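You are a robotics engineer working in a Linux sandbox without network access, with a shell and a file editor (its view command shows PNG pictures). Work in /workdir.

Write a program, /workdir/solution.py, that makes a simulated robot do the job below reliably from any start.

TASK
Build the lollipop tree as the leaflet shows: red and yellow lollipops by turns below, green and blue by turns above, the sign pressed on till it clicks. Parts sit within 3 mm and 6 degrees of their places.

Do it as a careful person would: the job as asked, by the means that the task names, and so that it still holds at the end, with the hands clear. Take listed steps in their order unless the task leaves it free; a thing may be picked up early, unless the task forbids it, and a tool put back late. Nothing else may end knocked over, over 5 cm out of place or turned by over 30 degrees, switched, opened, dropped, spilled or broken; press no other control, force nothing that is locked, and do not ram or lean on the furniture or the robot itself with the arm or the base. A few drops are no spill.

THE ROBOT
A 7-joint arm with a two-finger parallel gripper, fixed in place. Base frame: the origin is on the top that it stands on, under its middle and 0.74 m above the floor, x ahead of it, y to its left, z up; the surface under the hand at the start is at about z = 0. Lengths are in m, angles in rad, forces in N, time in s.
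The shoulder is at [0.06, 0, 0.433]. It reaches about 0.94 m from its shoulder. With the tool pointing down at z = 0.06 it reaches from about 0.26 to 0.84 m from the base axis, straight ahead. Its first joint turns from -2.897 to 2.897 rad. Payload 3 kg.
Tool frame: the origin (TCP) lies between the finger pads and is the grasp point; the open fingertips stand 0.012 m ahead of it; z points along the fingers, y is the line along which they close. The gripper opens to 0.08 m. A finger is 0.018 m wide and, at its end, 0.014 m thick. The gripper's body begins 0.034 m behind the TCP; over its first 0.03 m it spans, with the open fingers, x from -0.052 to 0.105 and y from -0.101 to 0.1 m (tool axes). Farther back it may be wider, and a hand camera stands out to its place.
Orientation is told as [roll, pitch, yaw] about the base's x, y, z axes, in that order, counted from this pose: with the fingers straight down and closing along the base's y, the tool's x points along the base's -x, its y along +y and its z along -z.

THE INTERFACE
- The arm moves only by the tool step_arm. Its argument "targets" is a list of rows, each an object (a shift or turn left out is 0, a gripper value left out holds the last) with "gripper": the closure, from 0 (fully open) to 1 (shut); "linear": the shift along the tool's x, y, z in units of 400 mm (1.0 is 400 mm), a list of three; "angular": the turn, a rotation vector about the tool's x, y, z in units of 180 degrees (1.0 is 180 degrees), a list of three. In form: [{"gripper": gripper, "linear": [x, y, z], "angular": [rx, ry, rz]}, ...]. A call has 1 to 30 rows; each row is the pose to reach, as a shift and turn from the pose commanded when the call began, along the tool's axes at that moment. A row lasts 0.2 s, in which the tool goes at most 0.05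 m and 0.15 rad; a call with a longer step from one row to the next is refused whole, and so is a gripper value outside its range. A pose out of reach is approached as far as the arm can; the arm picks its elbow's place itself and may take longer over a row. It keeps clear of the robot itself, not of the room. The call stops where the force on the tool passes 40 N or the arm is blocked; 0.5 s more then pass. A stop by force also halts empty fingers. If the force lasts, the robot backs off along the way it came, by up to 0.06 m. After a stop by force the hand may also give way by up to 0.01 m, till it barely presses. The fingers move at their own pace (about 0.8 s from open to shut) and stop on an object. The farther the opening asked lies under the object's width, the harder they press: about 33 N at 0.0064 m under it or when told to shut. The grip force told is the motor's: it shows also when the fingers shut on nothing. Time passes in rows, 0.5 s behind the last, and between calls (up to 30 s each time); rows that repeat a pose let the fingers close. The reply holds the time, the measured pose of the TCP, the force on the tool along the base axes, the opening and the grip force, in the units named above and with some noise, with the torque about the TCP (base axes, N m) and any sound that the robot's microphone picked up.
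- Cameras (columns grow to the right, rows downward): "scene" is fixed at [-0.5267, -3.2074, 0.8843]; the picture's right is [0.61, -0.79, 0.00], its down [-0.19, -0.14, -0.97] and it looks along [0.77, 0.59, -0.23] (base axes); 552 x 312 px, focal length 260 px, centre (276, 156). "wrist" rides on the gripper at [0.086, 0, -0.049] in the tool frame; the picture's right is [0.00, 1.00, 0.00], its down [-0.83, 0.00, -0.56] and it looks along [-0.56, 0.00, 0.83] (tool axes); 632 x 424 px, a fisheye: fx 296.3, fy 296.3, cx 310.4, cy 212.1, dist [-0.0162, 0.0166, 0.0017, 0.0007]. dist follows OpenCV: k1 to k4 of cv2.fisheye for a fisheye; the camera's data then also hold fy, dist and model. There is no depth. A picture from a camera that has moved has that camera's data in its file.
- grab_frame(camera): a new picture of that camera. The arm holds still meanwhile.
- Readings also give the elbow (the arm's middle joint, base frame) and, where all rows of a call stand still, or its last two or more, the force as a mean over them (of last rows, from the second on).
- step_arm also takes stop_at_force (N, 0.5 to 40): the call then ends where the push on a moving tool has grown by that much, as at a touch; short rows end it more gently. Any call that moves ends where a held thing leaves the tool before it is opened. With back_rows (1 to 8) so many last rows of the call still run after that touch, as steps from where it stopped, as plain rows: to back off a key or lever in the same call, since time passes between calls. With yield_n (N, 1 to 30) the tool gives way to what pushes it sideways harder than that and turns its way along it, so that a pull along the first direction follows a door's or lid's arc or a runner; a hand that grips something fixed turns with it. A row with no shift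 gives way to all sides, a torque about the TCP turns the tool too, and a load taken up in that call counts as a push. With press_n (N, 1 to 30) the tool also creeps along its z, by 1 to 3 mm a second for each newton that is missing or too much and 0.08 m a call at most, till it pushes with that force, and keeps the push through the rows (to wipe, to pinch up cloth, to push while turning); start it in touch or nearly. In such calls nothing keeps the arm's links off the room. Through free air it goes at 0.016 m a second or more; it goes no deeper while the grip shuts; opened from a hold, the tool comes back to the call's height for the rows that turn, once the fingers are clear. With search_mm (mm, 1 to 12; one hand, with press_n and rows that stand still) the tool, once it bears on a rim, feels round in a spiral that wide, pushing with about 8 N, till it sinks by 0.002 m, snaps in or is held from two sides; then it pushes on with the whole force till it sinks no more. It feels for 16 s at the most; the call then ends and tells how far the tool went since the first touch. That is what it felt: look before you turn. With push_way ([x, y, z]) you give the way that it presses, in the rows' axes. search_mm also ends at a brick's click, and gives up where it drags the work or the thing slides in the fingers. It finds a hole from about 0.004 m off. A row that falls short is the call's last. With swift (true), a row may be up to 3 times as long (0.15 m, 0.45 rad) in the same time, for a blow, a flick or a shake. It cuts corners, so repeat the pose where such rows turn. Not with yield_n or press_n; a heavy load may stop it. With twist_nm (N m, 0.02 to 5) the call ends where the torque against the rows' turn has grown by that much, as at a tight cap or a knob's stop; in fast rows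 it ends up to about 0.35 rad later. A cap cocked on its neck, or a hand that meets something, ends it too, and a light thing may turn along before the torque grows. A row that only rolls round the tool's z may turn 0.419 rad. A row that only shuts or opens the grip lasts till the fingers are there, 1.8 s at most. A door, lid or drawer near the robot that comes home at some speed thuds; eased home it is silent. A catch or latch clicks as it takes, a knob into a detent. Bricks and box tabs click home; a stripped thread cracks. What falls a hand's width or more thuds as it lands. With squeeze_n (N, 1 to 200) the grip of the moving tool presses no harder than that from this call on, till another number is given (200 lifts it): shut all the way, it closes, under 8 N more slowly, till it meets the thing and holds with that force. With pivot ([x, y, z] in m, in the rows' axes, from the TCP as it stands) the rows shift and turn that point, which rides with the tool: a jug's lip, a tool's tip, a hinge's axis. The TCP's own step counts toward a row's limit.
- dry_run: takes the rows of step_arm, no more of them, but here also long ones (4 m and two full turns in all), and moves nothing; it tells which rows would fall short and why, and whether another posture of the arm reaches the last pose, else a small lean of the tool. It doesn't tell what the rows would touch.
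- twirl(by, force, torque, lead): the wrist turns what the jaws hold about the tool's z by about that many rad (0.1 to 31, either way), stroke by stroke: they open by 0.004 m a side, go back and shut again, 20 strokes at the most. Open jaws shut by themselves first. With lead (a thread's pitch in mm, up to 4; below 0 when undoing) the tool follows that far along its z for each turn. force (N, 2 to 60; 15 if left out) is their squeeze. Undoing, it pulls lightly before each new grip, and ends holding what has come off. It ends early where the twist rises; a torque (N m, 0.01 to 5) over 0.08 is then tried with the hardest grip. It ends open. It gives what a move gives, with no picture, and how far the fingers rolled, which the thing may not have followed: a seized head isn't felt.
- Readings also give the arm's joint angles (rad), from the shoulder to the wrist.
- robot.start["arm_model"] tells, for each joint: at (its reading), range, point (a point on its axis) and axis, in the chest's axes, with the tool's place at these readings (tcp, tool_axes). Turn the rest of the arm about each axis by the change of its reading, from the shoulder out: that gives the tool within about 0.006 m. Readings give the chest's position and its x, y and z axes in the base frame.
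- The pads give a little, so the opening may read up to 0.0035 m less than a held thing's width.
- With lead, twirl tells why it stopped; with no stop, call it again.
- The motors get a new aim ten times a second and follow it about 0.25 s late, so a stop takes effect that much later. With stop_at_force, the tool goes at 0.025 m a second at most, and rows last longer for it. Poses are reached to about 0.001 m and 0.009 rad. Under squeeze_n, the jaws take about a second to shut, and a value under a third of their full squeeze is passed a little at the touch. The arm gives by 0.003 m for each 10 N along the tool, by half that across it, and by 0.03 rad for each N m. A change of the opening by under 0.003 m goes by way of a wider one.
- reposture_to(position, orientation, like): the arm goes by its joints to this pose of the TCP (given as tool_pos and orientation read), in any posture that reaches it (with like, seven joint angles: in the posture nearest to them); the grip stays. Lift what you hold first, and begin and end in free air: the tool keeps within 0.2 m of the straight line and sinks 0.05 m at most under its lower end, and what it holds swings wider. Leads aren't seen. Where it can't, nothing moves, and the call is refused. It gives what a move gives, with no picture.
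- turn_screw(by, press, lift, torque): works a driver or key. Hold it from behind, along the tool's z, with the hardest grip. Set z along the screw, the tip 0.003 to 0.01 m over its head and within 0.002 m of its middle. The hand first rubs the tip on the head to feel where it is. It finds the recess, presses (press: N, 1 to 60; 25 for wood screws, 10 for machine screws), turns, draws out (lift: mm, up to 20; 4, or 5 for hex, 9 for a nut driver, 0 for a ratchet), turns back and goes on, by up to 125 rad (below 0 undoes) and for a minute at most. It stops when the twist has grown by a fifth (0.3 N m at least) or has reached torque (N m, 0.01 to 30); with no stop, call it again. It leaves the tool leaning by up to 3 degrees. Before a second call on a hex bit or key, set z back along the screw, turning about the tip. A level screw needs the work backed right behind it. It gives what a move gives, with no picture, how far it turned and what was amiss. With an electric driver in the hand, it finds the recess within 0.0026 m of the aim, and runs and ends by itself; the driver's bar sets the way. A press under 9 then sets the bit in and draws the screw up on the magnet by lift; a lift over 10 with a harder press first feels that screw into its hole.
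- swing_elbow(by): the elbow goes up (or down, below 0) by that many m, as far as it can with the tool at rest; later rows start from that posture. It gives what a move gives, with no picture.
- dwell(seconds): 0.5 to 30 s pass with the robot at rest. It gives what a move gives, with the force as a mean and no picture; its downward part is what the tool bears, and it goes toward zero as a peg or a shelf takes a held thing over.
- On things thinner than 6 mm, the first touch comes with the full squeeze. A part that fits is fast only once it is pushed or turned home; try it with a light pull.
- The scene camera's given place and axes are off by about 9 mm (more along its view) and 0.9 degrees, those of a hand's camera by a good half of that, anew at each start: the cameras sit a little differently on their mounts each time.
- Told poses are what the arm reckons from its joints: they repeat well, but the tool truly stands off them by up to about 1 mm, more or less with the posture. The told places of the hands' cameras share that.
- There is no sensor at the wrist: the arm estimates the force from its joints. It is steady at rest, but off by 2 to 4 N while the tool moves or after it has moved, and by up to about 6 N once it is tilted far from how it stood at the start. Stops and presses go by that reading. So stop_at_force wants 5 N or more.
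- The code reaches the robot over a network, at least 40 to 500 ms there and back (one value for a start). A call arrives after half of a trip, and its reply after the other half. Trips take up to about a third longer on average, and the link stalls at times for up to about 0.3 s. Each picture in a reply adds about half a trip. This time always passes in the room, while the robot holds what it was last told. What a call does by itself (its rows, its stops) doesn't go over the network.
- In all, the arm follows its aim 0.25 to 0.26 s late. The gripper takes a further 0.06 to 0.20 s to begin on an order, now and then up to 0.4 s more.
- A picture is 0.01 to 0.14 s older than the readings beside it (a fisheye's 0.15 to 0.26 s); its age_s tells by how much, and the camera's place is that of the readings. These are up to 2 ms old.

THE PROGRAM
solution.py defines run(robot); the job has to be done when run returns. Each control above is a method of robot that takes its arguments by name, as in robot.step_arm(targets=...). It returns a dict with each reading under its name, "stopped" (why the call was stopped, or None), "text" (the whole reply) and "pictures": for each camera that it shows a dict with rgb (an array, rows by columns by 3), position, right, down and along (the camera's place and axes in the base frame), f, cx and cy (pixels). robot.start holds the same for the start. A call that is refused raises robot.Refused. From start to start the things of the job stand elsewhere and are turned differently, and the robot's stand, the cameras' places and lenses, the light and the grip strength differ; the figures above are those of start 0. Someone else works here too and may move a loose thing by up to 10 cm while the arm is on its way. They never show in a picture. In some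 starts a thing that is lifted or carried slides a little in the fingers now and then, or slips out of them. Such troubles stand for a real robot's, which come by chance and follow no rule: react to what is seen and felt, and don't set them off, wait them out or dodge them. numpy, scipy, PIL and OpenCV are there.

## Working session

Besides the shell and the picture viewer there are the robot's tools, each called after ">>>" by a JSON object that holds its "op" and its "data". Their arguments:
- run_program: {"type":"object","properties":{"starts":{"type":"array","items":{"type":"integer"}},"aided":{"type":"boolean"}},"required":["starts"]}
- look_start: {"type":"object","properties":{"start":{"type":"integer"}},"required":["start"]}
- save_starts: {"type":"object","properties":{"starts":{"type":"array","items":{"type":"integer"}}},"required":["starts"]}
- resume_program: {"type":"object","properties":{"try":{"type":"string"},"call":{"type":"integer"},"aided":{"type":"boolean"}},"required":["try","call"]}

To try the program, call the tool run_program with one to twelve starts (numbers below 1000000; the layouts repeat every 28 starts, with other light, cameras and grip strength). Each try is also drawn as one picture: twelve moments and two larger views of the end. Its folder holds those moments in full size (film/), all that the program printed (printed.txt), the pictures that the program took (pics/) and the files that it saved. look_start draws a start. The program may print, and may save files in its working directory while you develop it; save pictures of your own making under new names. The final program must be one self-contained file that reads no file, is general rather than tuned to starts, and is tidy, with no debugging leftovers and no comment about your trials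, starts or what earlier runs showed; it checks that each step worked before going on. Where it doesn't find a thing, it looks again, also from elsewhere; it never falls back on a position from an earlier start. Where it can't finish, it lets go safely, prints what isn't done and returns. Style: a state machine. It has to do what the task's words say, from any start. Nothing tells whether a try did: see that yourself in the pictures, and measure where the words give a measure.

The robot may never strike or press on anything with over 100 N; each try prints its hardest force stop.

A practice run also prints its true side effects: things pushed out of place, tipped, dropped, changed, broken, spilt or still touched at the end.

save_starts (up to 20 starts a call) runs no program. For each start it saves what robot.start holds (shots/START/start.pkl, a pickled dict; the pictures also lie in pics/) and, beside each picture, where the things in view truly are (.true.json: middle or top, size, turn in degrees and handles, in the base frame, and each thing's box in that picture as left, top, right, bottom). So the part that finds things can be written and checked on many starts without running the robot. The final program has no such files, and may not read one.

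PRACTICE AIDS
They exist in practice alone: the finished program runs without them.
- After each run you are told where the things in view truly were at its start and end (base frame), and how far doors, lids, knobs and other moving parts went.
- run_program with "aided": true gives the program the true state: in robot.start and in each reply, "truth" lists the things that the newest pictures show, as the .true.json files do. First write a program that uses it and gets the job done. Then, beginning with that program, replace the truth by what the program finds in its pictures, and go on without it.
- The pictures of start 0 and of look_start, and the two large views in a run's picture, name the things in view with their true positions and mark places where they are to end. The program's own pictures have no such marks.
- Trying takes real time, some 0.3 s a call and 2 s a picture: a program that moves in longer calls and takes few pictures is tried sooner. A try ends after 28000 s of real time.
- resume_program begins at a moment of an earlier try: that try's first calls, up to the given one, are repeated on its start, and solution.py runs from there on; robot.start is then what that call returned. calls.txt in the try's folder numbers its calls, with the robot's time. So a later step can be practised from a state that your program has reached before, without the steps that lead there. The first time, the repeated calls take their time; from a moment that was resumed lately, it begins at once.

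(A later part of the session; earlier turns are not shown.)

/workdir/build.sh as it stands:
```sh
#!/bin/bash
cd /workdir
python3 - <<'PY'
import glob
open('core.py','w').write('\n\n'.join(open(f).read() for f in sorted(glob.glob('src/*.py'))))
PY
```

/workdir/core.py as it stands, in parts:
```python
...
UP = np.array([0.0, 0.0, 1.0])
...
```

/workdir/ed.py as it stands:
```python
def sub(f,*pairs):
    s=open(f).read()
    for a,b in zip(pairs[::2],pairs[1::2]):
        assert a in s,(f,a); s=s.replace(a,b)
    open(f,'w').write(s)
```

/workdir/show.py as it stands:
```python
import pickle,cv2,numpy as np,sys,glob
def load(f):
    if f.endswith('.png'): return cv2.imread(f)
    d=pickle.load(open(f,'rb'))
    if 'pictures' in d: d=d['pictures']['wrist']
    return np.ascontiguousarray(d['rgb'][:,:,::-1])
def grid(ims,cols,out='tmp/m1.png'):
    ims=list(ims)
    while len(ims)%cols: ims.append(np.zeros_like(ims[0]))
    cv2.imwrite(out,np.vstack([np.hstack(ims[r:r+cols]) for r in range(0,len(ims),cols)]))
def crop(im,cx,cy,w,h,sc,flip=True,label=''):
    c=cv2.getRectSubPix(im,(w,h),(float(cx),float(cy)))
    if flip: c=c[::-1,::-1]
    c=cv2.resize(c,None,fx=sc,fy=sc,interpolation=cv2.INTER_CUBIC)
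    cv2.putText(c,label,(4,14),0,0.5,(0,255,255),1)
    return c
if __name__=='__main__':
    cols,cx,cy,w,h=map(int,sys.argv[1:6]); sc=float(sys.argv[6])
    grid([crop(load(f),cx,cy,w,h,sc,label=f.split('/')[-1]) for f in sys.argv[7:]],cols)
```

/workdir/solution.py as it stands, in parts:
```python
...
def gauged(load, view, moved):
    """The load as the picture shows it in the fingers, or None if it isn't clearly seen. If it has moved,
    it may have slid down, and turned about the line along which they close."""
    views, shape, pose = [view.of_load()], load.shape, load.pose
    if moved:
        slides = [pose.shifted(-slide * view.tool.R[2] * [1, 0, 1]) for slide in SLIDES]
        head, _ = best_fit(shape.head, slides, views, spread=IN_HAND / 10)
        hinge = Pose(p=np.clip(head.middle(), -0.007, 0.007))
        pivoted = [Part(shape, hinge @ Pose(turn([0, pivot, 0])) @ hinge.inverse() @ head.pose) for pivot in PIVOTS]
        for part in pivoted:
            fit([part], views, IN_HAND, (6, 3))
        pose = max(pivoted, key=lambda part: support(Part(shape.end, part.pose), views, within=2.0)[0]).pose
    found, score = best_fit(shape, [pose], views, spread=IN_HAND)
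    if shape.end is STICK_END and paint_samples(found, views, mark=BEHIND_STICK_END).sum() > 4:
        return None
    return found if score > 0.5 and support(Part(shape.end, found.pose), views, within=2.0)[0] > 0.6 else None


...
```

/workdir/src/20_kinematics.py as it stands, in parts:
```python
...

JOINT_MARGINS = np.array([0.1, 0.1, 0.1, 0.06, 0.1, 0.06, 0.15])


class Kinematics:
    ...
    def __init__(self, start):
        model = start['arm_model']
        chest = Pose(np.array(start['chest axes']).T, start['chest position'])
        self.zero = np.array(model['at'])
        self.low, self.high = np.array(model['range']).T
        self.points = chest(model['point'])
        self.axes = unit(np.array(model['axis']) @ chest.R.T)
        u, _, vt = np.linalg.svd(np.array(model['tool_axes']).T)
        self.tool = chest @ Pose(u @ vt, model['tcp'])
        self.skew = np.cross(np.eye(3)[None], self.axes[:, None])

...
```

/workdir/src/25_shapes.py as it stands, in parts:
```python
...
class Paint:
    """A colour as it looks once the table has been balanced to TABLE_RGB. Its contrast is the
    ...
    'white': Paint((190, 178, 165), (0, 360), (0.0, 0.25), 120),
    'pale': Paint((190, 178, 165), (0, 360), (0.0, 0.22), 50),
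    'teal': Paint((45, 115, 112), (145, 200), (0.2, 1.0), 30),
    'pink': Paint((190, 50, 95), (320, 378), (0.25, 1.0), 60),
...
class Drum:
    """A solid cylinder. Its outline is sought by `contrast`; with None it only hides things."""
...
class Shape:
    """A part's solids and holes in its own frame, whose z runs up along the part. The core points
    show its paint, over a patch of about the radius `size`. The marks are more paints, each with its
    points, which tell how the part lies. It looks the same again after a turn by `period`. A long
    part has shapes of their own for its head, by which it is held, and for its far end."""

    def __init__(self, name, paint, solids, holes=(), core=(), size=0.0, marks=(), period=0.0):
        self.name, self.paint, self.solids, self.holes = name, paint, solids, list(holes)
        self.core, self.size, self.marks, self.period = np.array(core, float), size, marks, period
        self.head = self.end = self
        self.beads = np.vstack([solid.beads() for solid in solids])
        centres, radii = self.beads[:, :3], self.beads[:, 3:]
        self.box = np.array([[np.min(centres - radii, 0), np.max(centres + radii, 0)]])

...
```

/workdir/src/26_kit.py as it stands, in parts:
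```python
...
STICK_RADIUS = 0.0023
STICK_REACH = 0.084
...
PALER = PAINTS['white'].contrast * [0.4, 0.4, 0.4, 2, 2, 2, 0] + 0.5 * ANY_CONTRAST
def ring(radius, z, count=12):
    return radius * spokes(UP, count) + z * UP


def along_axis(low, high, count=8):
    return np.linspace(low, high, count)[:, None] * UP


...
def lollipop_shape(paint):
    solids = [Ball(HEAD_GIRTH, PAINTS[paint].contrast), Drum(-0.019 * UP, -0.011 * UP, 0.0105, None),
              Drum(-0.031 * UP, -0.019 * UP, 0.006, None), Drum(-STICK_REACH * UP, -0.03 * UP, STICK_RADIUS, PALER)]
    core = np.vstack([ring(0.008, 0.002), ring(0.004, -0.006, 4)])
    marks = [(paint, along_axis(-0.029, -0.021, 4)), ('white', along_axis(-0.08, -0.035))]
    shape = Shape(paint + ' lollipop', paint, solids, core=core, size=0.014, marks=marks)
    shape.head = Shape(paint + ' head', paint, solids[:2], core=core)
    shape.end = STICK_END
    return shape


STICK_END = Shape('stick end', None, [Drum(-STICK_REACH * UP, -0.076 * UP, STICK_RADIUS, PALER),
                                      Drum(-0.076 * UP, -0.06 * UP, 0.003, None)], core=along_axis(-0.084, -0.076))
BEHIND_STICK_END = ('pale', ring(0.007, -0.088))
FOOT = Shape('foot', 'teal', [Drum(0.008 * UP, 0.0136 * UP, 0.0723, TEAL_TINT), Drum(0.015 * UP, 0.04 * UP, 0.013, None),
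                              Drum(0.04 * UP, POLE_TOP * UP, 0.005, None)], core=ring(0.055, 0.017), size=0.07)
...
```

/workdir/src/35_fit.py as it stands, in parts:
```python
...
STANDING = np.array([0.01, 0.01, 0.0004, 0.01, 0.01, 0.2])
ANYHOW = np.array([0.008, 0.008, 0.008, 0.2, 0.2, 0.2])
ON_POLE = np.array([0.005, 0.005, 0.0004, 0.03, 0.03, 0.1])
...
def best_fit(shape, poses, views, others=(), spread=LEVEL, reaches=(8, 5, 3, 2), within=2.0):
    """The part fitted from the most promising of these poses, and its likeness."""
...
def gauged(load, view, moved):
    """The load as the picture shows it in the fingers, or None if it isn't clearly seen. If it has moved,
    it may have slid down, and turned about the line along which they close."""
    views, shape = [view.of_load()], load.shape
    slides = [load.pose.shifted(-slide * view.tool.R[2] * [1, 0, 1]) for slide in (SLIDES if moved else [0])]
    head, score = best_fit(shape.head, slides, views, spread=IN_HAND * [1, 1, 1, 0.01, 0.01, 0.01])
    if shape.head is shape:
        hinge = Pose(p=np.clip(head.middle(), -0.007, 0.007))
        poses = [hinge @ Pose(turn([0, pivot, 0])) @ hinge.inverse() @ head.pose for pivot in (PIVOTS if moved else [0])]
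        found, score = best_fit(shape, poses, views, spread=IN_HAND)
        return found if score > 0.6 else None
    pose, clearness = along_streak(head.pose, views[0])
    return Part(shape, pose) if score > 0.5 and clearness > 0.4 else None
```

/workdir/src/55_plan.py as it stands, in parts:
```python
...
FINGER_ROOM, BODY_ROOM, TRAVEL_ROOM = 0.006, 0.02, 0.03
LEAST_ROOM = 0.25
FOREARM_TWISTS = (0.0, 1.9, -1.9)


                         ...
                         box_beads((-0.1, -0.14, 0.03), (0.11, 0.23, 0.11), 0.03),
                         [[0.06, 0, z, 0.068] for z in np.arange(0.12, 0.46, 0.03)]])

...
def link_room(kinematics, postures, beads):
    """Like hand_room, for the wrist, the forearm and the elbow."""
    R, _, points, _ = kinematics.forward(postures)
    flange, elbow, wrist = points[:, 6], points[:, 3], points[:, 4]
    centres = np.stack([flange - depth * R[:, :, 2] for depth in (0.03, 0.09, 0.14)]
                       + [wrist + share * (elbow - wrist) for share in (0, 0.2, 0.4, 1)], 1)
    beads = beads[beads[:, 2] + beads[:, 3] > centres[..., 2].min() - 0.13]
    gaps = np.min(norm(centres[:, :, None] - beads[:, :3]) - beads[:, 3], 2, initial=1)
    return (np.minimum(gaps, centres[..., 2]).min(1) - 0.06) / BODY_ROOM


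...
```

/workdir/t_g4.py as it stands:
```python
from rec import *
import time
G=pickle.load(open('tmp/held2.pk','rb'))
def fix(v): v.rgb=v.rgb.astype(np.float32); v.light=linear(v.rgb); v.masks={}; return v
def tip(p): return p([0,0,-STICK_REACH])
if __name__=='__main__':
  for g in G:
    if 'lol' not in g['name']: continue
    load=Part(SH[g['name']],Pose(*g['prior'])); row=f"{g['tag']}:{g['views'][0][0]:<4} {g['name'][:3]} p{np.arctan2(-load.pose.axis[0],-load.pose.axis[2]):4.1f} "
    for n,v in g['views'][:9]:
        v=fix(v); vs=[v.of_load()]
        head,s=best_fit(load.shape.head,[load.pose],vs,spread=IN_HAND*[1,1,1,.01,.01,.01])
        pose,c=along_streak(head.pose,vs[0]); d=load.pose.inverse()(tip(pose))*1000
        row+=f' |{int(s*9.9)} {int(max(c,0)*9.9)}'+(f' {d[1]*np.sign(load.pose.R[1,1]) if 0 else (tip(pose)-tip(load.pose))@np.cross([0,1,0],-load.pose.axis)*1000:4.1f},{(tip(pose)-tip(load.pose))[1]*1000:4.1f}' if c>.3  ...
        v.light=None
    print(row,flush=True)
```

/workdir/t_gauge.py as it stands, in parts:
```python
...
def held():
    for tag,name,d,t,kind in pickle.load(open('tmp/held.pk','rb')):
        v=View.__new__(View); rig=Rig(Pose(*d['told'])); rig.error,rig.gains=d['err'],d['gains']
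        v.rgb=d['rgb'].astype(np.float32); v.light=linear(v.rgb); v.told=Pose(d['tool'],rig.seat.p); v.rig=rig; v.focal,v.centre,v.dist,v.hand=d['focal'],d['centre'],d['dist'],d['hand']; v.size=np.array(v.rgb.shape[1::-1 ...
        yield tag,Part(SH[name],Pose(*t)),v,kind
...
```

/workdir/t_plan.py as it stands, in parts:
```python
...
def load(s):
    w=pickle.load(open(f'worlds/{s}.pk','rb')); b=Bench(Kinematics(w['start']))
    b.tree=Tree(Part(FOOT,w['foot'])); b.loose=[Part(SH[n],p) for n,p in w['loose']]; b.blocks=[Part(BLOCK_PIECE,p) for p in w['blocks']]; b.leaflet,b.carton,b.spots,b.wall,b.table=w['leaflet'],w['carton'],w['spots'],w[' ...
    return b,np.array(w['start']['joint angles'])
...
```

```bash
cd /workdir && ./build.sh && time python3 t_g4.py 2>&1 | cut -c1-200
```

```text
020s3:175  yel p-0.2  |7 7 -1.6, 0.3 |9 2 |7 2 |7 1
020s3:205  red p-0.2  |7 7 -1.5, 1.2 |7 1 |7 7 -1.5, 1.2 |7 2 |7 7 -1.5, 1.2 |6 0 |6 0 |7 2 |7 4 -14.5, 4.6
020s3:341  red p 0.7  |6 9  0.0,-0.9
020s3:386  red p 0.8  |6 1 |5 1 |6 2 |6 3 -20.6, 7.5 |7 1 |6 1 |6 0
020s3:470  red p 1.0  |8 3  2.0, 2.4 |8 3  3.1, 2.4 |8 4 -2.1, 3.2 |8 1 |8 1 |8 2 |9 4 -1.1, 3.0 |8 0 |7 8 -1.4, 2.4
020s6:168  yel p-0.2  |6 4 -2.6,-0.4 |7 0 |7 0 |6 4 -2.6,-0.4 |6 1 |6 1 |6 4 -2.6,-0.4 |5 1 |5 1
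020s6:277  red p-0.2  |7 8 -0.1, 0.4 |5 1 |8 8 -0.1, 0.5 |6 1 |7 8 -0.2, 0.5 |7 2 |8 2 |8 2 |7 2
020s6:445  yel p-0.2  |7 8  1.1, 0.1 |8 1 |6 1 |6 1 |7 8  1.0, 0.1 |7 2 |7 8  1.0, 0.1 |7 2 |7 2
020s6:624  red p-0.3  |8 8  0.2, 0.7 |9 0 |8 8  0.1, 0.7 |8 0 |9 0 |9 0
020s6:663  red p-0.4  |8 7 -0.2, 0.6 |8 0 |9 7 -0.2, 0.6 |8 0 |9 7 -1.4, 0.6 |7 2 |7 2 |9 3 29.1, 7.3 |8 1
020s6:814  yel p 0.2  |6 6 -2.2, 1.5 |7 4 -56.4, 9.6 |6 3 -57.2, 9.5 |6 6 -2.1, 1.5 |7 4 -57.1,-12.0 |6 3 -45.5,-18.1 |6 4 -55.3,-13.5
020s6:854  red p-0.3  |7 8 -0.6,-0.4 |7 3 -6.2,-21.3 |8 0 |8 0 |7 0
020s6:883  yel p 0.4  |7 4 -3.4, 2.0 |4 3 -55.4,10.3 |7 4 -2.2, 1.0 |4 2 |4 3 33.3, 2.2 |7 4 -2.2, 1.0 |5 4 52.5, 0.2 |5 3 -50.2,17.3 |5 4 54.3, 0.2
020s6:992  gre p-0.2  |7 8  1.0, 0.4 |7 3 -24.4, 2.7 |7 8  1.0, 0.4 |6 1 |7 8  1.0, 0.4 |6 1 |6 4  0.8,-1.5 |6 2 |7 2
020s6:1123 blu p-0.2  |7 7 -2.5, 1.4 |6 1 |7 7 -2.6, 1.4 |7 2 |6 1 |6 1 |6 2 |6 1
020s6:1165 blu p 0.4  |9 5 -3.7, 1.6 |9 4 -2.6, 0.6 |9 4  2.2, 1.6 |9 2
020s6:1192 gre p 0.4  |6 7  0.0,-0.7 |9 3 50.6, 3.7 |6 7  0.0,-0.7 |9 4 -54.3,12.9 |7 8  1.3, 0.3 |9 0 |9 0 |7 4 -30.4,23.0 |9 3  1.4, 0.3
021s19:267  red p-0.2  |7 8 -0.3, 1.0 |6 0 |6 1 |6 1 |6 0
021s19:298  yel p-0.3  |6 3 -2.4, 1.7 |7 1 |6 1 |6 1 |6 0 |7 0
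021s19:377  yel p-0.2  |8 7 -1.6,-0.4 |7 0 |8 0 |8 0 |8 0 |8 0
021s19:410  red p-0.2  |6 5 -13.3,-3.5 |7 2 |7 1 |7 1 |7 2
021s19:438  red p 0.5  |6 5 -2.5,-0.3 |6 4 -1.4,-0.4 |6 3 -2.5,-0.3 |8 1 |7 3 -1.3, 0.5 |7 4 -1.3, 1.6 |8 2 |7 4 -1.1,-0.3 |7 4 47.6, 0.3
021s19:520  yel p 0.6  |3 5  1.2,-0.2 |2 3  2.4,-0.2 |3 4  2.3, 1.1 |6 6  2.3, 1.7 |1 3 -24.3,-5.2 |0 3 11.8, 4.7 |0 2 |0 2 |3 4 -26.4, 5.2
021s19:575  yel p 0.6  |3 4 -17.5,-2.1 |3 3 -3.5,-1.0 |2 3 -3.5,-1.0 |4 3 -2.4,-1.1 |6 4 -2.2, 0.7 |6 5 -2.3, 1.5 |8 2 |8 5 -3.5,-0.5 |6 4 38.6,-0.2
021s19:673  red p-0.0  |7 7  0.1,-0.8 |7 7  0.1,-0.8 |7 8  0.1,-0.8 |7 8  0.1,-0.8 |8 2 |8 2 |8 4 12.6, 0.6 |7 5 -0.0,-0.7 |5 2
021s19:739  gre p-0.2  |7 7 -1.5,-0.4 |6 0 |6 0 |6 0 |7 0 |6 1
021s19:772  blu p 0.0  |7 5 -44.5,-10.2 |5 3 -45.6,-9.0 |6 2 |5 1 |7 0
021s19:800  blu p 0.8  |3 3 -0.2, 0.7 |9 2 |9 2 |9 4 -9.2,-1.5 |9 2 |8 4 -0.0, 0.9 |4 7 -0.2, 1.5 |8 3 -53.2,-16.9 |3 6 -1.3, 0.4
021s19:887  gre p 0.8  |9 2 |9 1 |9 1 |9 4  2.5, 0.4 |9 5  2.5, 1.1 |8 5  1.2, 1.8 |8 3 -48.0, 6.6 |7 6  1.0, 0.2 |7 5 31.2, 0.9
021s3:201  yel p-0.2  |7 7 -1.2, 1.0 |8 0 |7 1 |7 1
021s3:231  red p-0.2  |7 7 -1.6, 1.2 |6 2 |6 2 |6 2 |6 1
021s3:262  red p-0.2  |7 1 |8 0 |7 1 |7 1 |7 1 |7 0
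021s3:295  yel p-0.2  |6 3 -20.3,-22.4 |8 3 -20.0, 5.3 |7 2 |7 1 |7 1 |8 1
021s3:444  yel p 0.6  |1 3 -44.5,12.0 |2 3 -26.7, 9.4 |2 2 |1 2 |2 3  3.3, 0.7 |3 4  3.2, 1.5 |2 2 |3 5 -0.3, 2.5 |3 0
021s3:583  yel p 0.4  |2 7 28.8,-1.7 |9 8 29.9, 0.5 |7 3 28.8,-1.4 |8 2 |9 8 28.8,-0.4 |8 8 29.9, 0.4 |3 3 -27.7,-19.0 |4 3 -54.4,-20.2 |3 3 -53.6,-20.3
021s3:817  red p 0.6  |9 4 -16.2,-1.3 |9 4  0.2,-2.2 |9 4  1.4, 0.7 |9 5  1.4, 1.8 |9 3 -40.8,10.8 |9 6 -0.1,-1.2 |9 4 35.6,-4.2 |5 1 |8 4 31.1,-0.6
021s6:265  yel p-0.2  |6 4 -2.7,-1.0 |8 7 -1.5,-0.8 |8 3 -21.2, 2.6 |5 1 |6 1 |5 2
021s6:299  red p-0.2  |8 7 -0.2, 0.1 |8 2 |8 0 |8 0
021s6:328  red p-0.3  |8 9 -0.1,-0.2 |6 0 |8 1 |7 1 |7 0
021s6:401  yel p-0.2  |6 7  0.1,-0.1 |6 0 |7 0 |8 0
021s6:429  red p-0.4  |8 8 -1.6, 0.7 |8 0 |8 0 |8 0 |8 0 |8 0
021s6:460  yel p 0.2  |4 9 -0.1, 0.3 |3 1 |3 2 |3 1 |3 4 -52.8,12.3
021s6:488  red p 0.4  |9 8 -1.2, 0.1 |8 2 |8 3 32.6, 3.9 |9 3 32.6, 3.9 |8 3 31.6, 4.9 |8 2
021s6:521  yel p 0.4  |7 4 -3.3, 1.9 |9 3 -59.6,10.1 |4 2 |3 2 |5 1
021s6:556  gre p-0.2  |7 8  0.9, 0.7 |7 3 -29.2,-4.5 |7 1 |7 2
021s6:584  blu p-0.2  |8 8 -1.6, 0.4 |7 4 -29.5,-12.6 |7 0 |7 0 |6 0
021s6:656  blu p 0.4  |9 7 -1.1, 0.5 |9 5 -43.8,-16.6 |9 2 |9 0
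021s6:684  gre p 0.4  |5 7  2.4, 1.8 |4 6  2.4, 1.6 |4 5  2.4, 1.7 |4 5  2.4, 1.5 |3 2 |7 5  3.5, 1.6 |5 4  4.7, 3.6 |7 4  3.6, 3.7 |7 5 50.5, 4.6
real	0m27.230s
user	0m25.051s
sys	0m2.122s
```

```bash
cd /workdir && ls shots | tr '\n' ' '; ls shots/3 shots/3/pics; python3 - <<'E'
import json,glob,numpy as np
d=json.load(open(glob.glob('shots/3/pics/*scene*.true.json')[0])); print(json.dumps(d)[:900])
E
grep -h "stopped:" runs/02[01]_*/log.txt | sed 's/.*stopped: //; s/heard.*//' | sed 's/[0-9.]\+/N/g' | sort | uniq -c | sort -rn | head; grep -h REFUSED runs/0*/log.txt | cut -c1-200 | sed 's/[0-9.]\+/N/g' | sort | uniq -c | sort -rn | head -5
```

```text
0 1 10 11 12 13 14 15 17 18 19 2 20 21 22 23 24 25 26 27 3 4 5 6 7 8 9 shots/3:
pics
start.pkl

shots/3/pics:
000_scene.json
000_scene.png
000_scene.true.json
000_wrist.json
000_wrist.png
000_wrist.true.json
{"time_s": 0.0, "things": [{"name": "tree foot", "centre": [0.548, -0.159, 0.093], "size": [0.144, 0.144, 0.185], "yaw": 117.0, "tilt": 0, "foot_top_z": [0.0, 0.185], "box": [86, 159, 101, 177]}, {"name": "large lollipop", "centre": [0.672, -0.448, 0.055], "size": [0.032, 0.031, 0.1], "yaw": 151.0, "tilt": 0, "foot_top_z": [0.005, 0.105]}, {"name": "large lollipop", "centre": [0.252, -0.054, 0.055], "size": [0.032, 0.031, 0.1], "yaw": 148.0, "tilt": 1, "foot_top_z": [0.005, 0.105]}, {"name": "large lollipop", "centre": [0.606, -0.469, 0.055], "size": [0.032, 0.031, 0.1], "yaw": -129.0, "tilt": 0, "foot_top_z": [0.005, 0.105]}, {"name": "large lollipop", "centre": [0.588, -0.402, 0.055], "size": [0.032, 0.031, 0.1], "yaw": -9.0, "tilt": 0, "foot_top_z": [0.005, 0.105]}, {"name": "large lollipop", "centre": [0.267, -0.098, 0.055], "size": [0.032, 0.031, 0.1], "yaw": -12.0, "tilt": 0, "foot
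     51 stopped in row N: the force on the tool changed by as much  
     18 the arm was blocked (forearm on something outside); the comm 
      5 the arm was blocked; the commanded pose is now the measured  
      3 stopped in row N: the force on the tool changed by as much a 
      3  
      2 the held thing left the tool; the commanded pose is now the  
     14    REFUSED reposture_to it found no way there; nothing moved
```

```bash
cd /workdir && python3 - <<'E'
import json,glob,numpy as np
for s in sorted(int(d.split('/')[1]) for d in glob.glob('shots/*')):
    T={}
    for f in glob.glob(f'shots/{s}/pics/*.true.json'):
        for t in json.load(open(f))['things']: T[(t['name'],tuple(t['centre']))]=t
    r=lambda t:np.hypot(t['centre'][0]-.06,t['centre'][1])
    L=[t for t in T.values() if 'lolli' in t['name']]
    o={n:[round(r(t),2) for t in T.values() if n in t['name']] for n in ('foot','tier','spacer','sign')}
    print(s,len(L),'lol r',np.round(sorted(map(r,L)),2)[[0,1,2,-2,-1]] if len(L)>3 else '', 'tilt',max([t['tilt'] for t in L]+[0]),o)
E
```

```text
0 12 lol r [0.22 0.25 0.26 0.69 0.7 ] tilt 1 {'foot': [np.float64(0.44)], 'tier': [np.float64(0.2), np.float64(0.61)], 'spacer': [np.float64(0.78)], 'sign': []}
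1 12 lol r [0.28 0.3  0.32 0.63 0.65] tilt 1 {'foot': [np.float64(0.5)], 'tier': [np.float64(0.71), np.float64(0.45)], 'spacer': [np.float64(0.29)], 'sign': []}
2 12 lol r [0.15 0.19 0.19 0.76 0.79] tilt 1 {'foot': [np.float64(0.49)], 'tier': [np.float64(0.72), np.float64(0.41)], 'spacer': [np.float64(0.31)], 'sign': []}
3 10 lol r [0.18 0.18 0.2  0.76 0.77] tilt 1 {'foot': [np.float64(0.51)], 'tier': [np.float64(0.74), np.float64(0.38)], 'spacer': [np.float64(0.37)], 'sign': [np.float64(0.36)]}
4 12 lol r [0.17 0.18 0.22 0.76 0.78] tilt 1 {'foot': [np.float64(0.51)], 'tier': [np.float64(0.71), np.float64(0.41)], 'spacer': [np.float64(0.37)], 'sign': []}
5 12 lol r [0.22 0.25 0.27 0.78 0.78] tilt 1 {'foot': [np.float64(0.51)], 'tier': [np.float64(0.74), np.float64(0.33)], 'spacer': [np.float64(0.3)], 'sign': []}
6 12 lol r [0.27 0.3  0.31 0.84 0.85] tilt 1 {'foot': [np.float64(0.52)], 'tier': [np.float64(0.24), np.float64(0.65)], 'spacer': [np.float64(0.77)], 'sign': []}
7 10 lol r [0.28 0.29 0.33 0.74 0.74] tilt 1 {'foot': [np.float64(0.44)], 'tier': [np.float64(0.21), np.float64(0.57)], 'spacer': [np.float64(0.68)], 'sign': [np.float64(0.75)]}
8 12 lol r [0.23 0.23 0.28 0.66 0.69] tilt 1 {'foot': [np.float64(0.49)], 'tier': [np.float64(0.72), np.float64(0.39)], 'spacer': [np.float64(0.32)], 'sign': []}
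9 12 lol r [0.29 0.29 0.3  0.76 0.8 ] tilt 1 {'foot': [np.float64(0.43)], 'tier': [np.float64(0.23), np.float64(0.61)], 'spacer': [np.float64(0.76)], 'sign': []}
10 10 lol r [0.18 0.19 0.23 0.67 0.68] tilt 1 {'foot': [np.float64(0.5)], 'tier': [np.float64(0.73), np.float64(0.36)], 'spacer': [np.float64(0.31)], 'sign': [np.float64(0.32)]}
11 10 lol r [0.23 0.25 0.27 0.75 0.77] tilt 1 {'foot': [np.float64(0.45)], 'tier': [np.float64(0.23), np.float64(0.64)], 'spacer': [np.float64(0.79)], 'sign': [np.float64(0.85)]}
12 9 lol r [0.27 0.32 0.58 0.68 0.69] tilt 1 {'foot': [np.float64(0.4)], 'tier': [np.float64(0.21), np.float64(0.6)], 'spacer': [np.float64(0.77)], 'sign': [np.float64(0.83)]}
13 12 lol r [0.21 0.23 0.25 0.76 0.79] tilt 1 {'foot': [np.float64(0.42)], 'tier': [np.float64(0.23), np.float64(0.61)], 'spacer': [np.float64(0.73)], 'sign': []}
14 12 lol r [0.19 0.22 0.23 0.69 0.71] tilt 1 {'foot': [np.float64(0.52)], 'tier': [np.float64(0.72), np.float64(0.42)], 'spacer': [np.float64(0.4)], 'sign': []}
15 12 lol r [0.22 0.22 0.27 0.68 0.7 ] tilt 1 {'foot': [np.float64(0.54)], 'tier': [np.float64(0.73), np.float64(0.44)], 'spacer': [], 'sign': []}
17 12 lol r [0.22 0.25 0.27 0.77 0.78] tilt 1 {'foot': [np.float64(0.53)], 'tier': [np.float64(0.72), np.float64(0.41)], 'spacer': [np.float64(0.31)], 'sign': []}
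18 12 lol r [0.23 0.27 0.27 0.76 0.78] tilt 1 {'foot': [np.float64(0.5)], 'tier': [np.float64(0.7), np.float64(0.4)], 'spacer': [np.float64(0.35)], 'sign': []}
19 12 lol r [0.16 0.19 0.2  0.78 0.78] tilt 1 {'foot': [np.float64(0.48)], 'tier': [np.float64(0.71), np.float64(0.39)], 'spacer': [np.float64(0.33)], 'sign': []}
20 12 lol r [0.25 0.28 0.28 0.75 0.78] tilt 1 {'foot': [np.float64(0.45)], 'tier': [np.float64(0.72), np.float64(0.46)], 'spacer': [np.float64(0.36)], 'sign': []}
21 12 lol r [0.2  0.2  0.25 0.64 0.67] tilt 1 {'foot': [np.float64(0.52)], 'tier': [np.float64(0.7), np.float64(0.38)], 'spacer': [np.float64(0.24)], 'sign': []}
22 12 lol r [0.22 0.26 0.26 0.79 0.82] tilt 1 {'foot': [np.float64(0.44)], 'tier': [np.float64(0.23), np.float64(0.62)], 'spacer': [], 'sign': []}
23 12 lol r [0.2  0.24 0.24 0.7  0.73] tilt 1 {'foot': [np.float64(0.49)], 'tier': [np.float64(0.7), np.float64(0.39)], 'spacer': [np.float64(0.33)], 'sign': []}
24 11 lol r [0.27 0.3  0.31 0.8  0.83] tilt 1 {'foot': [np.float64(0.48)], 'tier': [np.float64(0.26), np.float64(0.64)], 'spacer': [np.float64(0.78)], 'sign': [np.float64(0.83)]}
25 12 lol r [0.24 0.27 0.27 0.69 0.71] tilt 1 {'foot': [np.float64(0.44)], 'tier': [np.float64(0.25), np.float64(0.64)], 'spacer': [np.float64(0.8)], 'sign': []}
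26 12 lol r [0.26 0.27 0.31 0.76 0.79] tilt 1 {'foot': [np.float64(0.47)], 'tier': [np.float64(0.22), np.float64(0.64)], 'spacer': [], 'sign': [np.float64(0.83)]}
27 11 lol r [0.24 0.26 0.28 0.68 0.71] tilt 1 {'foot': [np.float64(0.45)], 'tier': [np.float64(0.23), np.float64(0.68)], 'spacer': [np.float64(0.81)], 'sign': [np.float64(0.87)]}
```

```bash
cd /workdir && python3 - <<'E'
from ed import sub
sub('src/26_kit.py',"""    shape.end = STICK_END
""","","""STICK_END = Shape('stick end', None, [Drum(-STICK_REACH * UP, -0.076 * UP, STICK_RADIUS, PALER),
                                      Drum(-0.076 * UP, -0.06 * UP, 0.003, None)], core=along_axis(-0.084, -0.076))
BEHIND_STICK_END = ('pale', ring(0.007, -0.088))
""","")
sub('src/25_shapes.py',"""    'pale': Paint((190, 178, 165), (0, 360), (0.0, 0.22), 50),
""","","self.head = self.end = self","self.head = self","""part has shapes of their own for its head, by which it is held, and for its far end.""","""part has a shape of its own for its head, by which it is held.""")
sub('src/35_fit.py',"ANYHOW = np.array([0.008, 0.008, 0.008, 0.2, 0.2, 0.2])","ANYHOW = np.array([0.008, 0.008, 0.008, 0.04, 0.2, 0.2])",
"head, score = best_fit(shape.head, slides,","head, _ = best_fit(shape.head, slides,",
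"if score > 0.5 and clearness > 0.4 else None","if clearness > 0.4 else None")
sub('src/20_kinematics.py',"""        self.points = chest(model['point'])""","""        self.low[1] = max(self.low[1], -MOST_LEAN_BACK)
        self.points = chest(model['point'])""","""0.06, 0.15])
""","""0.06, 0.15])
MOST_LEAN_BACK = 0.7
""")
sub('src/55_plan.py',"z, 0.068]","z, 0.092]","""    return (np.minimum(gaps, centres[..., 2]).min(1) - 0.06) / BODY_ROOM""","""    return (np.minimum(gaps, centres[..., 2]) - LINK_RADII).min(1) / BODY_ROOM""",
"""LEAST_ROOM = 0.25
""","""LEAST_ROOM = 0.25
LINK_RADII = np.array([0.06] * 6 + [0.125])
""")
E
sed -n 1,200p t_diag.py 2>/dev/null | head -40; grep -n "" runs/021_start3/log.txt | grep -E "route|SETBACK" | cut -c1-190 | sed -n 1,70p
```

```text
from t_plan import *
def diag(K,routes,gap,beads,tag):
    if not routes: print(tag,'none'); return
    rooms=hand_room([r.path[-1] for r in routes],gap,beads)
    ends=[r.path[-1] for r in routes]; q=K.natural(ends); ok=rooms>LEAST_ROOM; out=[f'n {len(routes)} room {ok.sum()} max {rooms.max():.2f}']
    for k in reversed(range(len(routes[0].path))):
        b=q; q,s=K.inverse([r.path[k] for r in routes],b); ok&=s; a=ok.sum(); lr=link_room(K,q,beads); 
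        i=np.argmax(ok*(2+rooms)); ok&=lr>LEAST_ROOM; out.append(f'| k{k} ik {a} link {ok.sum()}'+(f' {q[i]}' if a and k==3 else ''))
    out.append(str(np.array([hand_room(along(routes[i].path+routes[i].back),gap,beads).min() for i in np.flatnonzero(ok)])))
    print(tag,*out)
if __name__=='__main__':
    job=load(int(sys.argv[1])); K=job.arm.kinematics; what=sys.argv[2]; print('foot',job.tree.guide.pose.p)
    if what=='near':
        b=bearing(job.tree.guide.pose.p-K.points[0])
        for sh in SEATS: job.tree.stack.append(Part(sh,job.tree.seat(sh,b+float(sys.argv[3])))); job.loose=[p for p in job.loose if p.shape is not sh]
        job.tree.filled={(LARGE_TIER,k):('red','yellow')[k%2] for k in (3,5)}
        g=GRIPS[LOLLIPOPS['red']]
        for lean in g.leans[:9]:
            hold=g.tool(0,lean).inverse(); routes=[r for r in (socket_route(job.tree,hold,(LARGE_TIER,4),s) for s in FULL_TURN) if r.cost<0.9]
            diag(K,routes,g.opening,job.beads(pole=False),lean)
    else:
        job.part=[p for p in job.loose if p.shape.name.startswith(what)][0]; g=GRIPS[job.part.shape]; print(job.part.pose.p,job.part.pose.yaw)
        for sh in SEATS:
            if sh is job.part.shape: break
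            job.loose=[p for p in job.loose if p.shape is not sh]
        for lean in g.leans: diag(K,pick_routes(job.part,lean),g.opening,np.vstack([job.beads(),job.part.beads()]),lean)
17:   route large tier [749.0, -264.8, -0.0]  ( 2.79 (0.0 0.0)) 0.0 [-0.37  0.94 -0.    1.33 -0.    0.87 -3.05] 0.2s
31:   route large tier [749.0, -265.1, 0.2]  5.61 0.0 [-0.31  0.15  0.    2.35  0.    0.64 -2.41] 3.7s
45:   route spacer [397.9, 156.4, 12.0]  ( 2.97 (0.25 0.0)) 0.02 [ 0.38  0.19  0.03  2.66  0.26  0.53 -2.8 ] 0.4s
59:   route spacer [397.8, 153.2, 13.7]  0.52 0.0 [-0.31  0.27  0.    2.1   0.    1.07 -3.14] 2.6s
73:   SETBACK The spacer did not go onto the pole. | stopped in row 29: the force on the tool changed by as much as was ask
82:   route spacer [397.8, 153.2, 13.7]  3.67 0.0 [-0.31  0.09 -0.    2.53 -0.04  0.25  0.04] 6.5s
96:   route small tier [439.5, 30.2, 0.0]  ( 2.44 (0.0 0.0)) 0.13 [ 0.08  0.2  -0.    2.76 -0.    0.17 -1.82] 0.2s
110:   route small tier [438.9, 27.9, 0.8]  5.5 0.0 [-0.31  0.16  0.    2.35  0.    0.64 -1.32] 3.7s
130:   route sign [353.2, 211.6, 12.0]  ( 3.14 (0.25 0.0)) 0.03 [ 0.59  0.1   0.01  2.68  0.16  0.6  -2.91] 0.3s
166:   route sign [353.9, 207.6, 13.3]  0.0 0.01 [-0.39  0.2   0.02  2.17  0.25  0.99 -2.33] 9.2s
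181:   SETBACK The sign is not seen in its place. | 
196:   route yellow lollipop [587.3, -401.0, 89.0] (large tier 4.0) ( 5.06 (-0.2 0.0)) 0.32 [-0.7   0.7   0.03  1.58  0.1   1.03  0.49] 3.1s
210:   route yellow lollipop [588.2, -401.9, 89.4] (large tier 4.0) 4.54 0.08 [-0.21  0.11 -0.07  2.74 -0.48  0.18  0.69] 5.0s
225:   route red lollipop [605.4, -467.4, 89.0] (large tier 5.0) ( 5.06 (-0.2 0.0)) 0.32 [-0.75  0.9   0.02  1.23  0.08  1.19  0.45] 2.5s
241:   route red lollipop [607.4, -468.6, 89.0] (large tier 5.0) 4.36 0.05 [-0.47  0.12  0.07  2.72  0.44  0.18 -1.05] 5.2s
258:   route red lollipop [671.3, -445.8, 89.0] (large tier 3.0) ( 0.35 (-0.2 0.0)) 0.32 [-0.57  1.03 -0.04  1.01 -0.13  1.23 -0.89] 2.4s
274:   route red lollipop [673.2, -446.4, 88.8] (large tier 3.0) 2.97 0.08 [-0.05  0.2  -0.08  2.57 -0.43  0.33  1.45] 8.0s
293:   route yellow lollipop [647.7, -490.6, 89.0] (large tier 6.0) ( 2.44 (-0.2 0.0)) 0.32 [-0.7   0.84 -0.    1.43 -0.    0.67 -3.14] 3.4s
309:   route yellow lollipop [647.4, -491.0, 89.5] (large tier 6.0) 0.52 0.02 [-0.59  0.27  0.06  2.44  0.3   0.43 -1.65] 3.6s
328:   route yellow lollipop [252.3, -51.5, 89.0] (large tier 2.0) ( 4.19 (-0.2 0.0)) 2.0 [-0.47  0.06 -0.15  2.75 -2.59 -0.4  -2.19] 18.5s
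332:   SETBACK The hand did not get through. | 
347:   route yellow lollipop [220.9, -111.7, 89.0] (large tier 2.0) ( 4.19 (0.2 0.0)) 1.96 [-0.46  0.08  0.2   2.73  2.62 -0.43 -0.83] 19.6s
351:   SETBACK The hand did not get through. | 
366:   route yellow lollipop [251.9, -50.9, 89.0] (large tier 2.0) ( 1.22 (0.2 0.0)) 1.95 [-0.39  0.09 -0.21  2.72 -2.62 -0.44  0.83] 19.6s
371:   SETBACK The yellow lollipop is not where it was. | 
389:   route yellow lollipop [252.2, -51.2, 89.0] (large tier 2.0) ( 2.62 (0.6 0.15)) 1.47 [-0.27 -0.06 -0.    2.8   0.02  1.02 -2.86] 18.7s
402:   SETBACK The yellow lollipop is not clearly seen in the fingers. | 
408:   SETBACK The yellow lollipop is not clearly seen in the fingers. | 
414:   SETBACK The yellow lollipop is not clearly seen in the fingers. | 
476:   SETBACK The yellow lollipop is not clearly seen in the fingers. | 
496:   route yellow lollipop [426.1, 3.4, 16.4] (large tier 2.0) ( 4.71 (0.7 0.0)) 0.61 [ 0.09  0.22  0.02  2.74 -2.24  0.59 -0.19] 1.9s
505:   route yellow lollipop [425.1, 1.9, 16.9] (large tier 2.0) ( 4.71 (0.4 0.0)) 0.66 [ 0.1   0.13  0.    2.78 -2.16  0.58 -0.27] 1.4s
540:   route yellow lollipop [424.8, 1.9, 16.9] (large tier 2.0) 4.19 0.23 [ 0.    0.75  0.03  1.6  -0.43  1.51 -3.32] 3.7s
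552:   SETBACK The stick did not meet the bottom of its socket. | 
580:   route yellow lollipop [424.8, 1.9, 16.9] (large tier 2.0) 3.67 0.84 [-0.02  0.88 -0.03  1.36 -0.17  1.73 -2.93] 2.4s
598:   SETBACK The yellow lollipop is not seen in its place. | 
613:   route yellow lollipop [218.5, -112.3, 89.0] (large tier 2.0) ( 5.76 (0.0 -0.15)) 2.83 [-0.56  0.06  0.21  2.72  2.73 -0.41 -2.58] 13.9s
617:   SETBACK The hand did not get through. | 
632:   route yellow lollipop [219.0, -112.8, 89.0] (large tier 2.0) ( 2.62 (0.0 0.15)) 2.82 [-0.56  0.07  0.22  2.72  2.73 -0.41  0.56] 12.2s
638:   SETBACK The yellow lollipop is not where it was. | 
656:   route yellow lollipop [218.4, -112.6, 89.0] (large tier 2.0) ( 2.79 (0.6 -0.15)) 1.75 [-0.57 -0.07 -0.03  2.81 -0.03  1.02 -3.42] 12.1s
661:   SETBACK The yellow lollipop is not where it was. | 
679:   route red lollipop [265.7, -97.0, 89.0] (large tier 7.0) ( 2.62 (0.6 0.0)) 0.55 [-0.46 -0.01 -0.    2.72  0.04  1.02 -3.11] 19.4s
693:   SETBACK The red lollipop is not clearly seen in the fingers. | 
754:   route red lollipop [265.1, -98.4, 89.1] (large tier 7.0) 0.87 0.14 [-0.66  1.    0.07  1.2   0.33  1.83 -2.89] 4.5s
770:   route red lollipop [188.2, -19.6, 89.0] (large tier 1.0) ( 2.44 (0.2 -0.15)) 3.74 [-0.45  0.04 -0.11  2.84 -2.74 -0.47 -0.26] 7.3s
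775:   SETBACK The hand did not get through. | 
790:   route red lollipop [187.1, -20.7, 89.0] (large tier 1.0) ( 2.44 (0.2 -0.15)) 4.9 [-0.46  0.04 -0.11  2.84 -2.74 -0.47 -0.26] 7.0s
795:   SETBACK The hand did not get through. | 
810:   route red lollipop [189.2, -20.6, 89.0] (large tier 1.0) ( 2.79 (0.0 0.15)) 3.84 [ 0.51 -0.04 -0.33  2.89  2.76 -0.4   0.89] 8.4s
815:   SETBACK The hand did not get through. | 
830:   route red lollipop [189.5, -22.1, 89.0] (large tier 1.0) ( 2.79 (0.0 0.15)) 4.72 [ 0.47 -0.04 -0.29  2.89  2.76 -0.39  0.88] 8.2s
835:   SETBACK The hand did not get through. | 
```

```bash
cd /workdir && ./build.sh && cat t_stock.py && cat dev.py | head -60
```

```text
from rec import *
import types,time,core
def stock(vs,start):
    arm=Arm(types.SimpleNamespace(start=start)); b=Bench(arm.kinematics); rig=vs[0].rig; rig.error=np.zeros(6); rig.gains=None
    t=time.time()
    guess=standing_places(FOOT,Chart(vs,np.array([0.4,0,0]),0.8))[0]
    ok=b.calibrate(vs,guess); t1=time.time()-t
    st=b.standing; log=[]
    def standing(shape,chart):
        r=st(shape,chart); log.append(shape.name[:3]+':'+' '.join(f'{s:.2f}' for s,_ in r)); return r
    b.standing=standing
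    fl=b.fallen
    def fallen(shape,chart):
        r=fl(shape,chart); log.append('FALLEN:'+' '.join(f'{s:.2f}' for s,_ in r)); return r
    b.fallen=fallen
    ok2=b.take_stock(vs,None,False)
    print(ok,ok2,f'{likeness(b.tree.stack[0],vs,within=2.0):.2f}',len(b.loose),len(b.leaflet),len(b.carton),len(b.spots),f'{t1:.0f}s {time.time()-t:.0f}s',*log)
    return b
if __name__=='__main__':
  for a in sys.argv[1:]:
    if a.startswith('r'):
        R=Run(a[1:]); s=int(R.dir.split('start')[1])%28; looks=R.looks()[1:9]; vs=[R.view(n) for n in looks]
        for v in vs: v.rig=vs[0].rig
        st=R.calls[0][2]
    else:
        s=int(a); vs=load_views(f'data/s{s}/v*.pkl'); st=pickle.load(open(f'data/s{s}/start.pkl','rb'))
    print(s,end=' '); b=stock(vs,st)
    pickle.dump(dict(start=dict(st),foot=b.tree.stack[0].pose,loose=[(p.shape.name,p.pose) for p in b.loose],blocks=[p.pose for p in b.blocks],leaflet=b.leaflet,carton=b.carton,spots=b.spots,wall=b.wall,table=b.table),open(f'worlds/{s}.pk','wb'))
import pickle,glob,json,numpy as np,cv2
import show
def truth_of(s):
    T={}
    for f in sorted(glob.glob(f'data/s{s}/*.pkl')):
        for t in pickle.load(open(f,'rb')).get('truth',[]): T[(t['name'],tuple(t['centre']))]=t
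    return list(T.values())
STARTS=[0,1,3,6,10,11,15,18,21,27]
from core import *
def tool_of(d): return Pose(Rotation.from_euler('xyz',d['orientation']).as_matrix()@TOOL_DOWN,d['tool_pos'])
def load_views(pattern,rig=None):
    ds=[pickle.load(open(f,'rb')) for f in sorted(glob.glob(pattern))]
    if rig is None:
        seats=[tool_of(d).inverse()@told_pose(d['pictures']['wrist']) for d in ds]
        rig=Rig(Pose(Rotation.from_matrix([s.R for s in seats]).mean().as_matrix(),np.mean([s.p for s in seats],0)))
    vs=[View(d['pictures']['wrist'],rig,d['finger_gap']) for d in ds]
    for v,d in zip(vs,ds): v.d=d
    return vs
def draw(v,parts,others=(),sc=2,size=None):
    im=cv2.resize(v.rgb[:,:,::-1].astype(np.uint8),None,fx=sc,fy=sc,interpolation=cv2.INTER_CUBIC); allp=[]
    for p in parts:
        pts,n,_,_,off,s=match(v,p,2,[o for o in others if o is not p])
        for q,x,st in zip(v.project(pts),off,s):
            cv2.circle(im,tuple(np.round(q*sc+(sc-1)/2).astype(int)),1 if sc>2 else 0,(0,255,0) if abs(x)<1 and st>5 else (0,0,255) if st>5 else (255,0,255),-1); allp.append(q)
    if size:
        c=(np.max(allp,0)+np.min(allp,0))/2*sc if allp else v.centre*sc
        return show.crop(im,c[0],c[1],size,size,1)
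    return np.ascontiguousarray(im[::-1,::-1])
```

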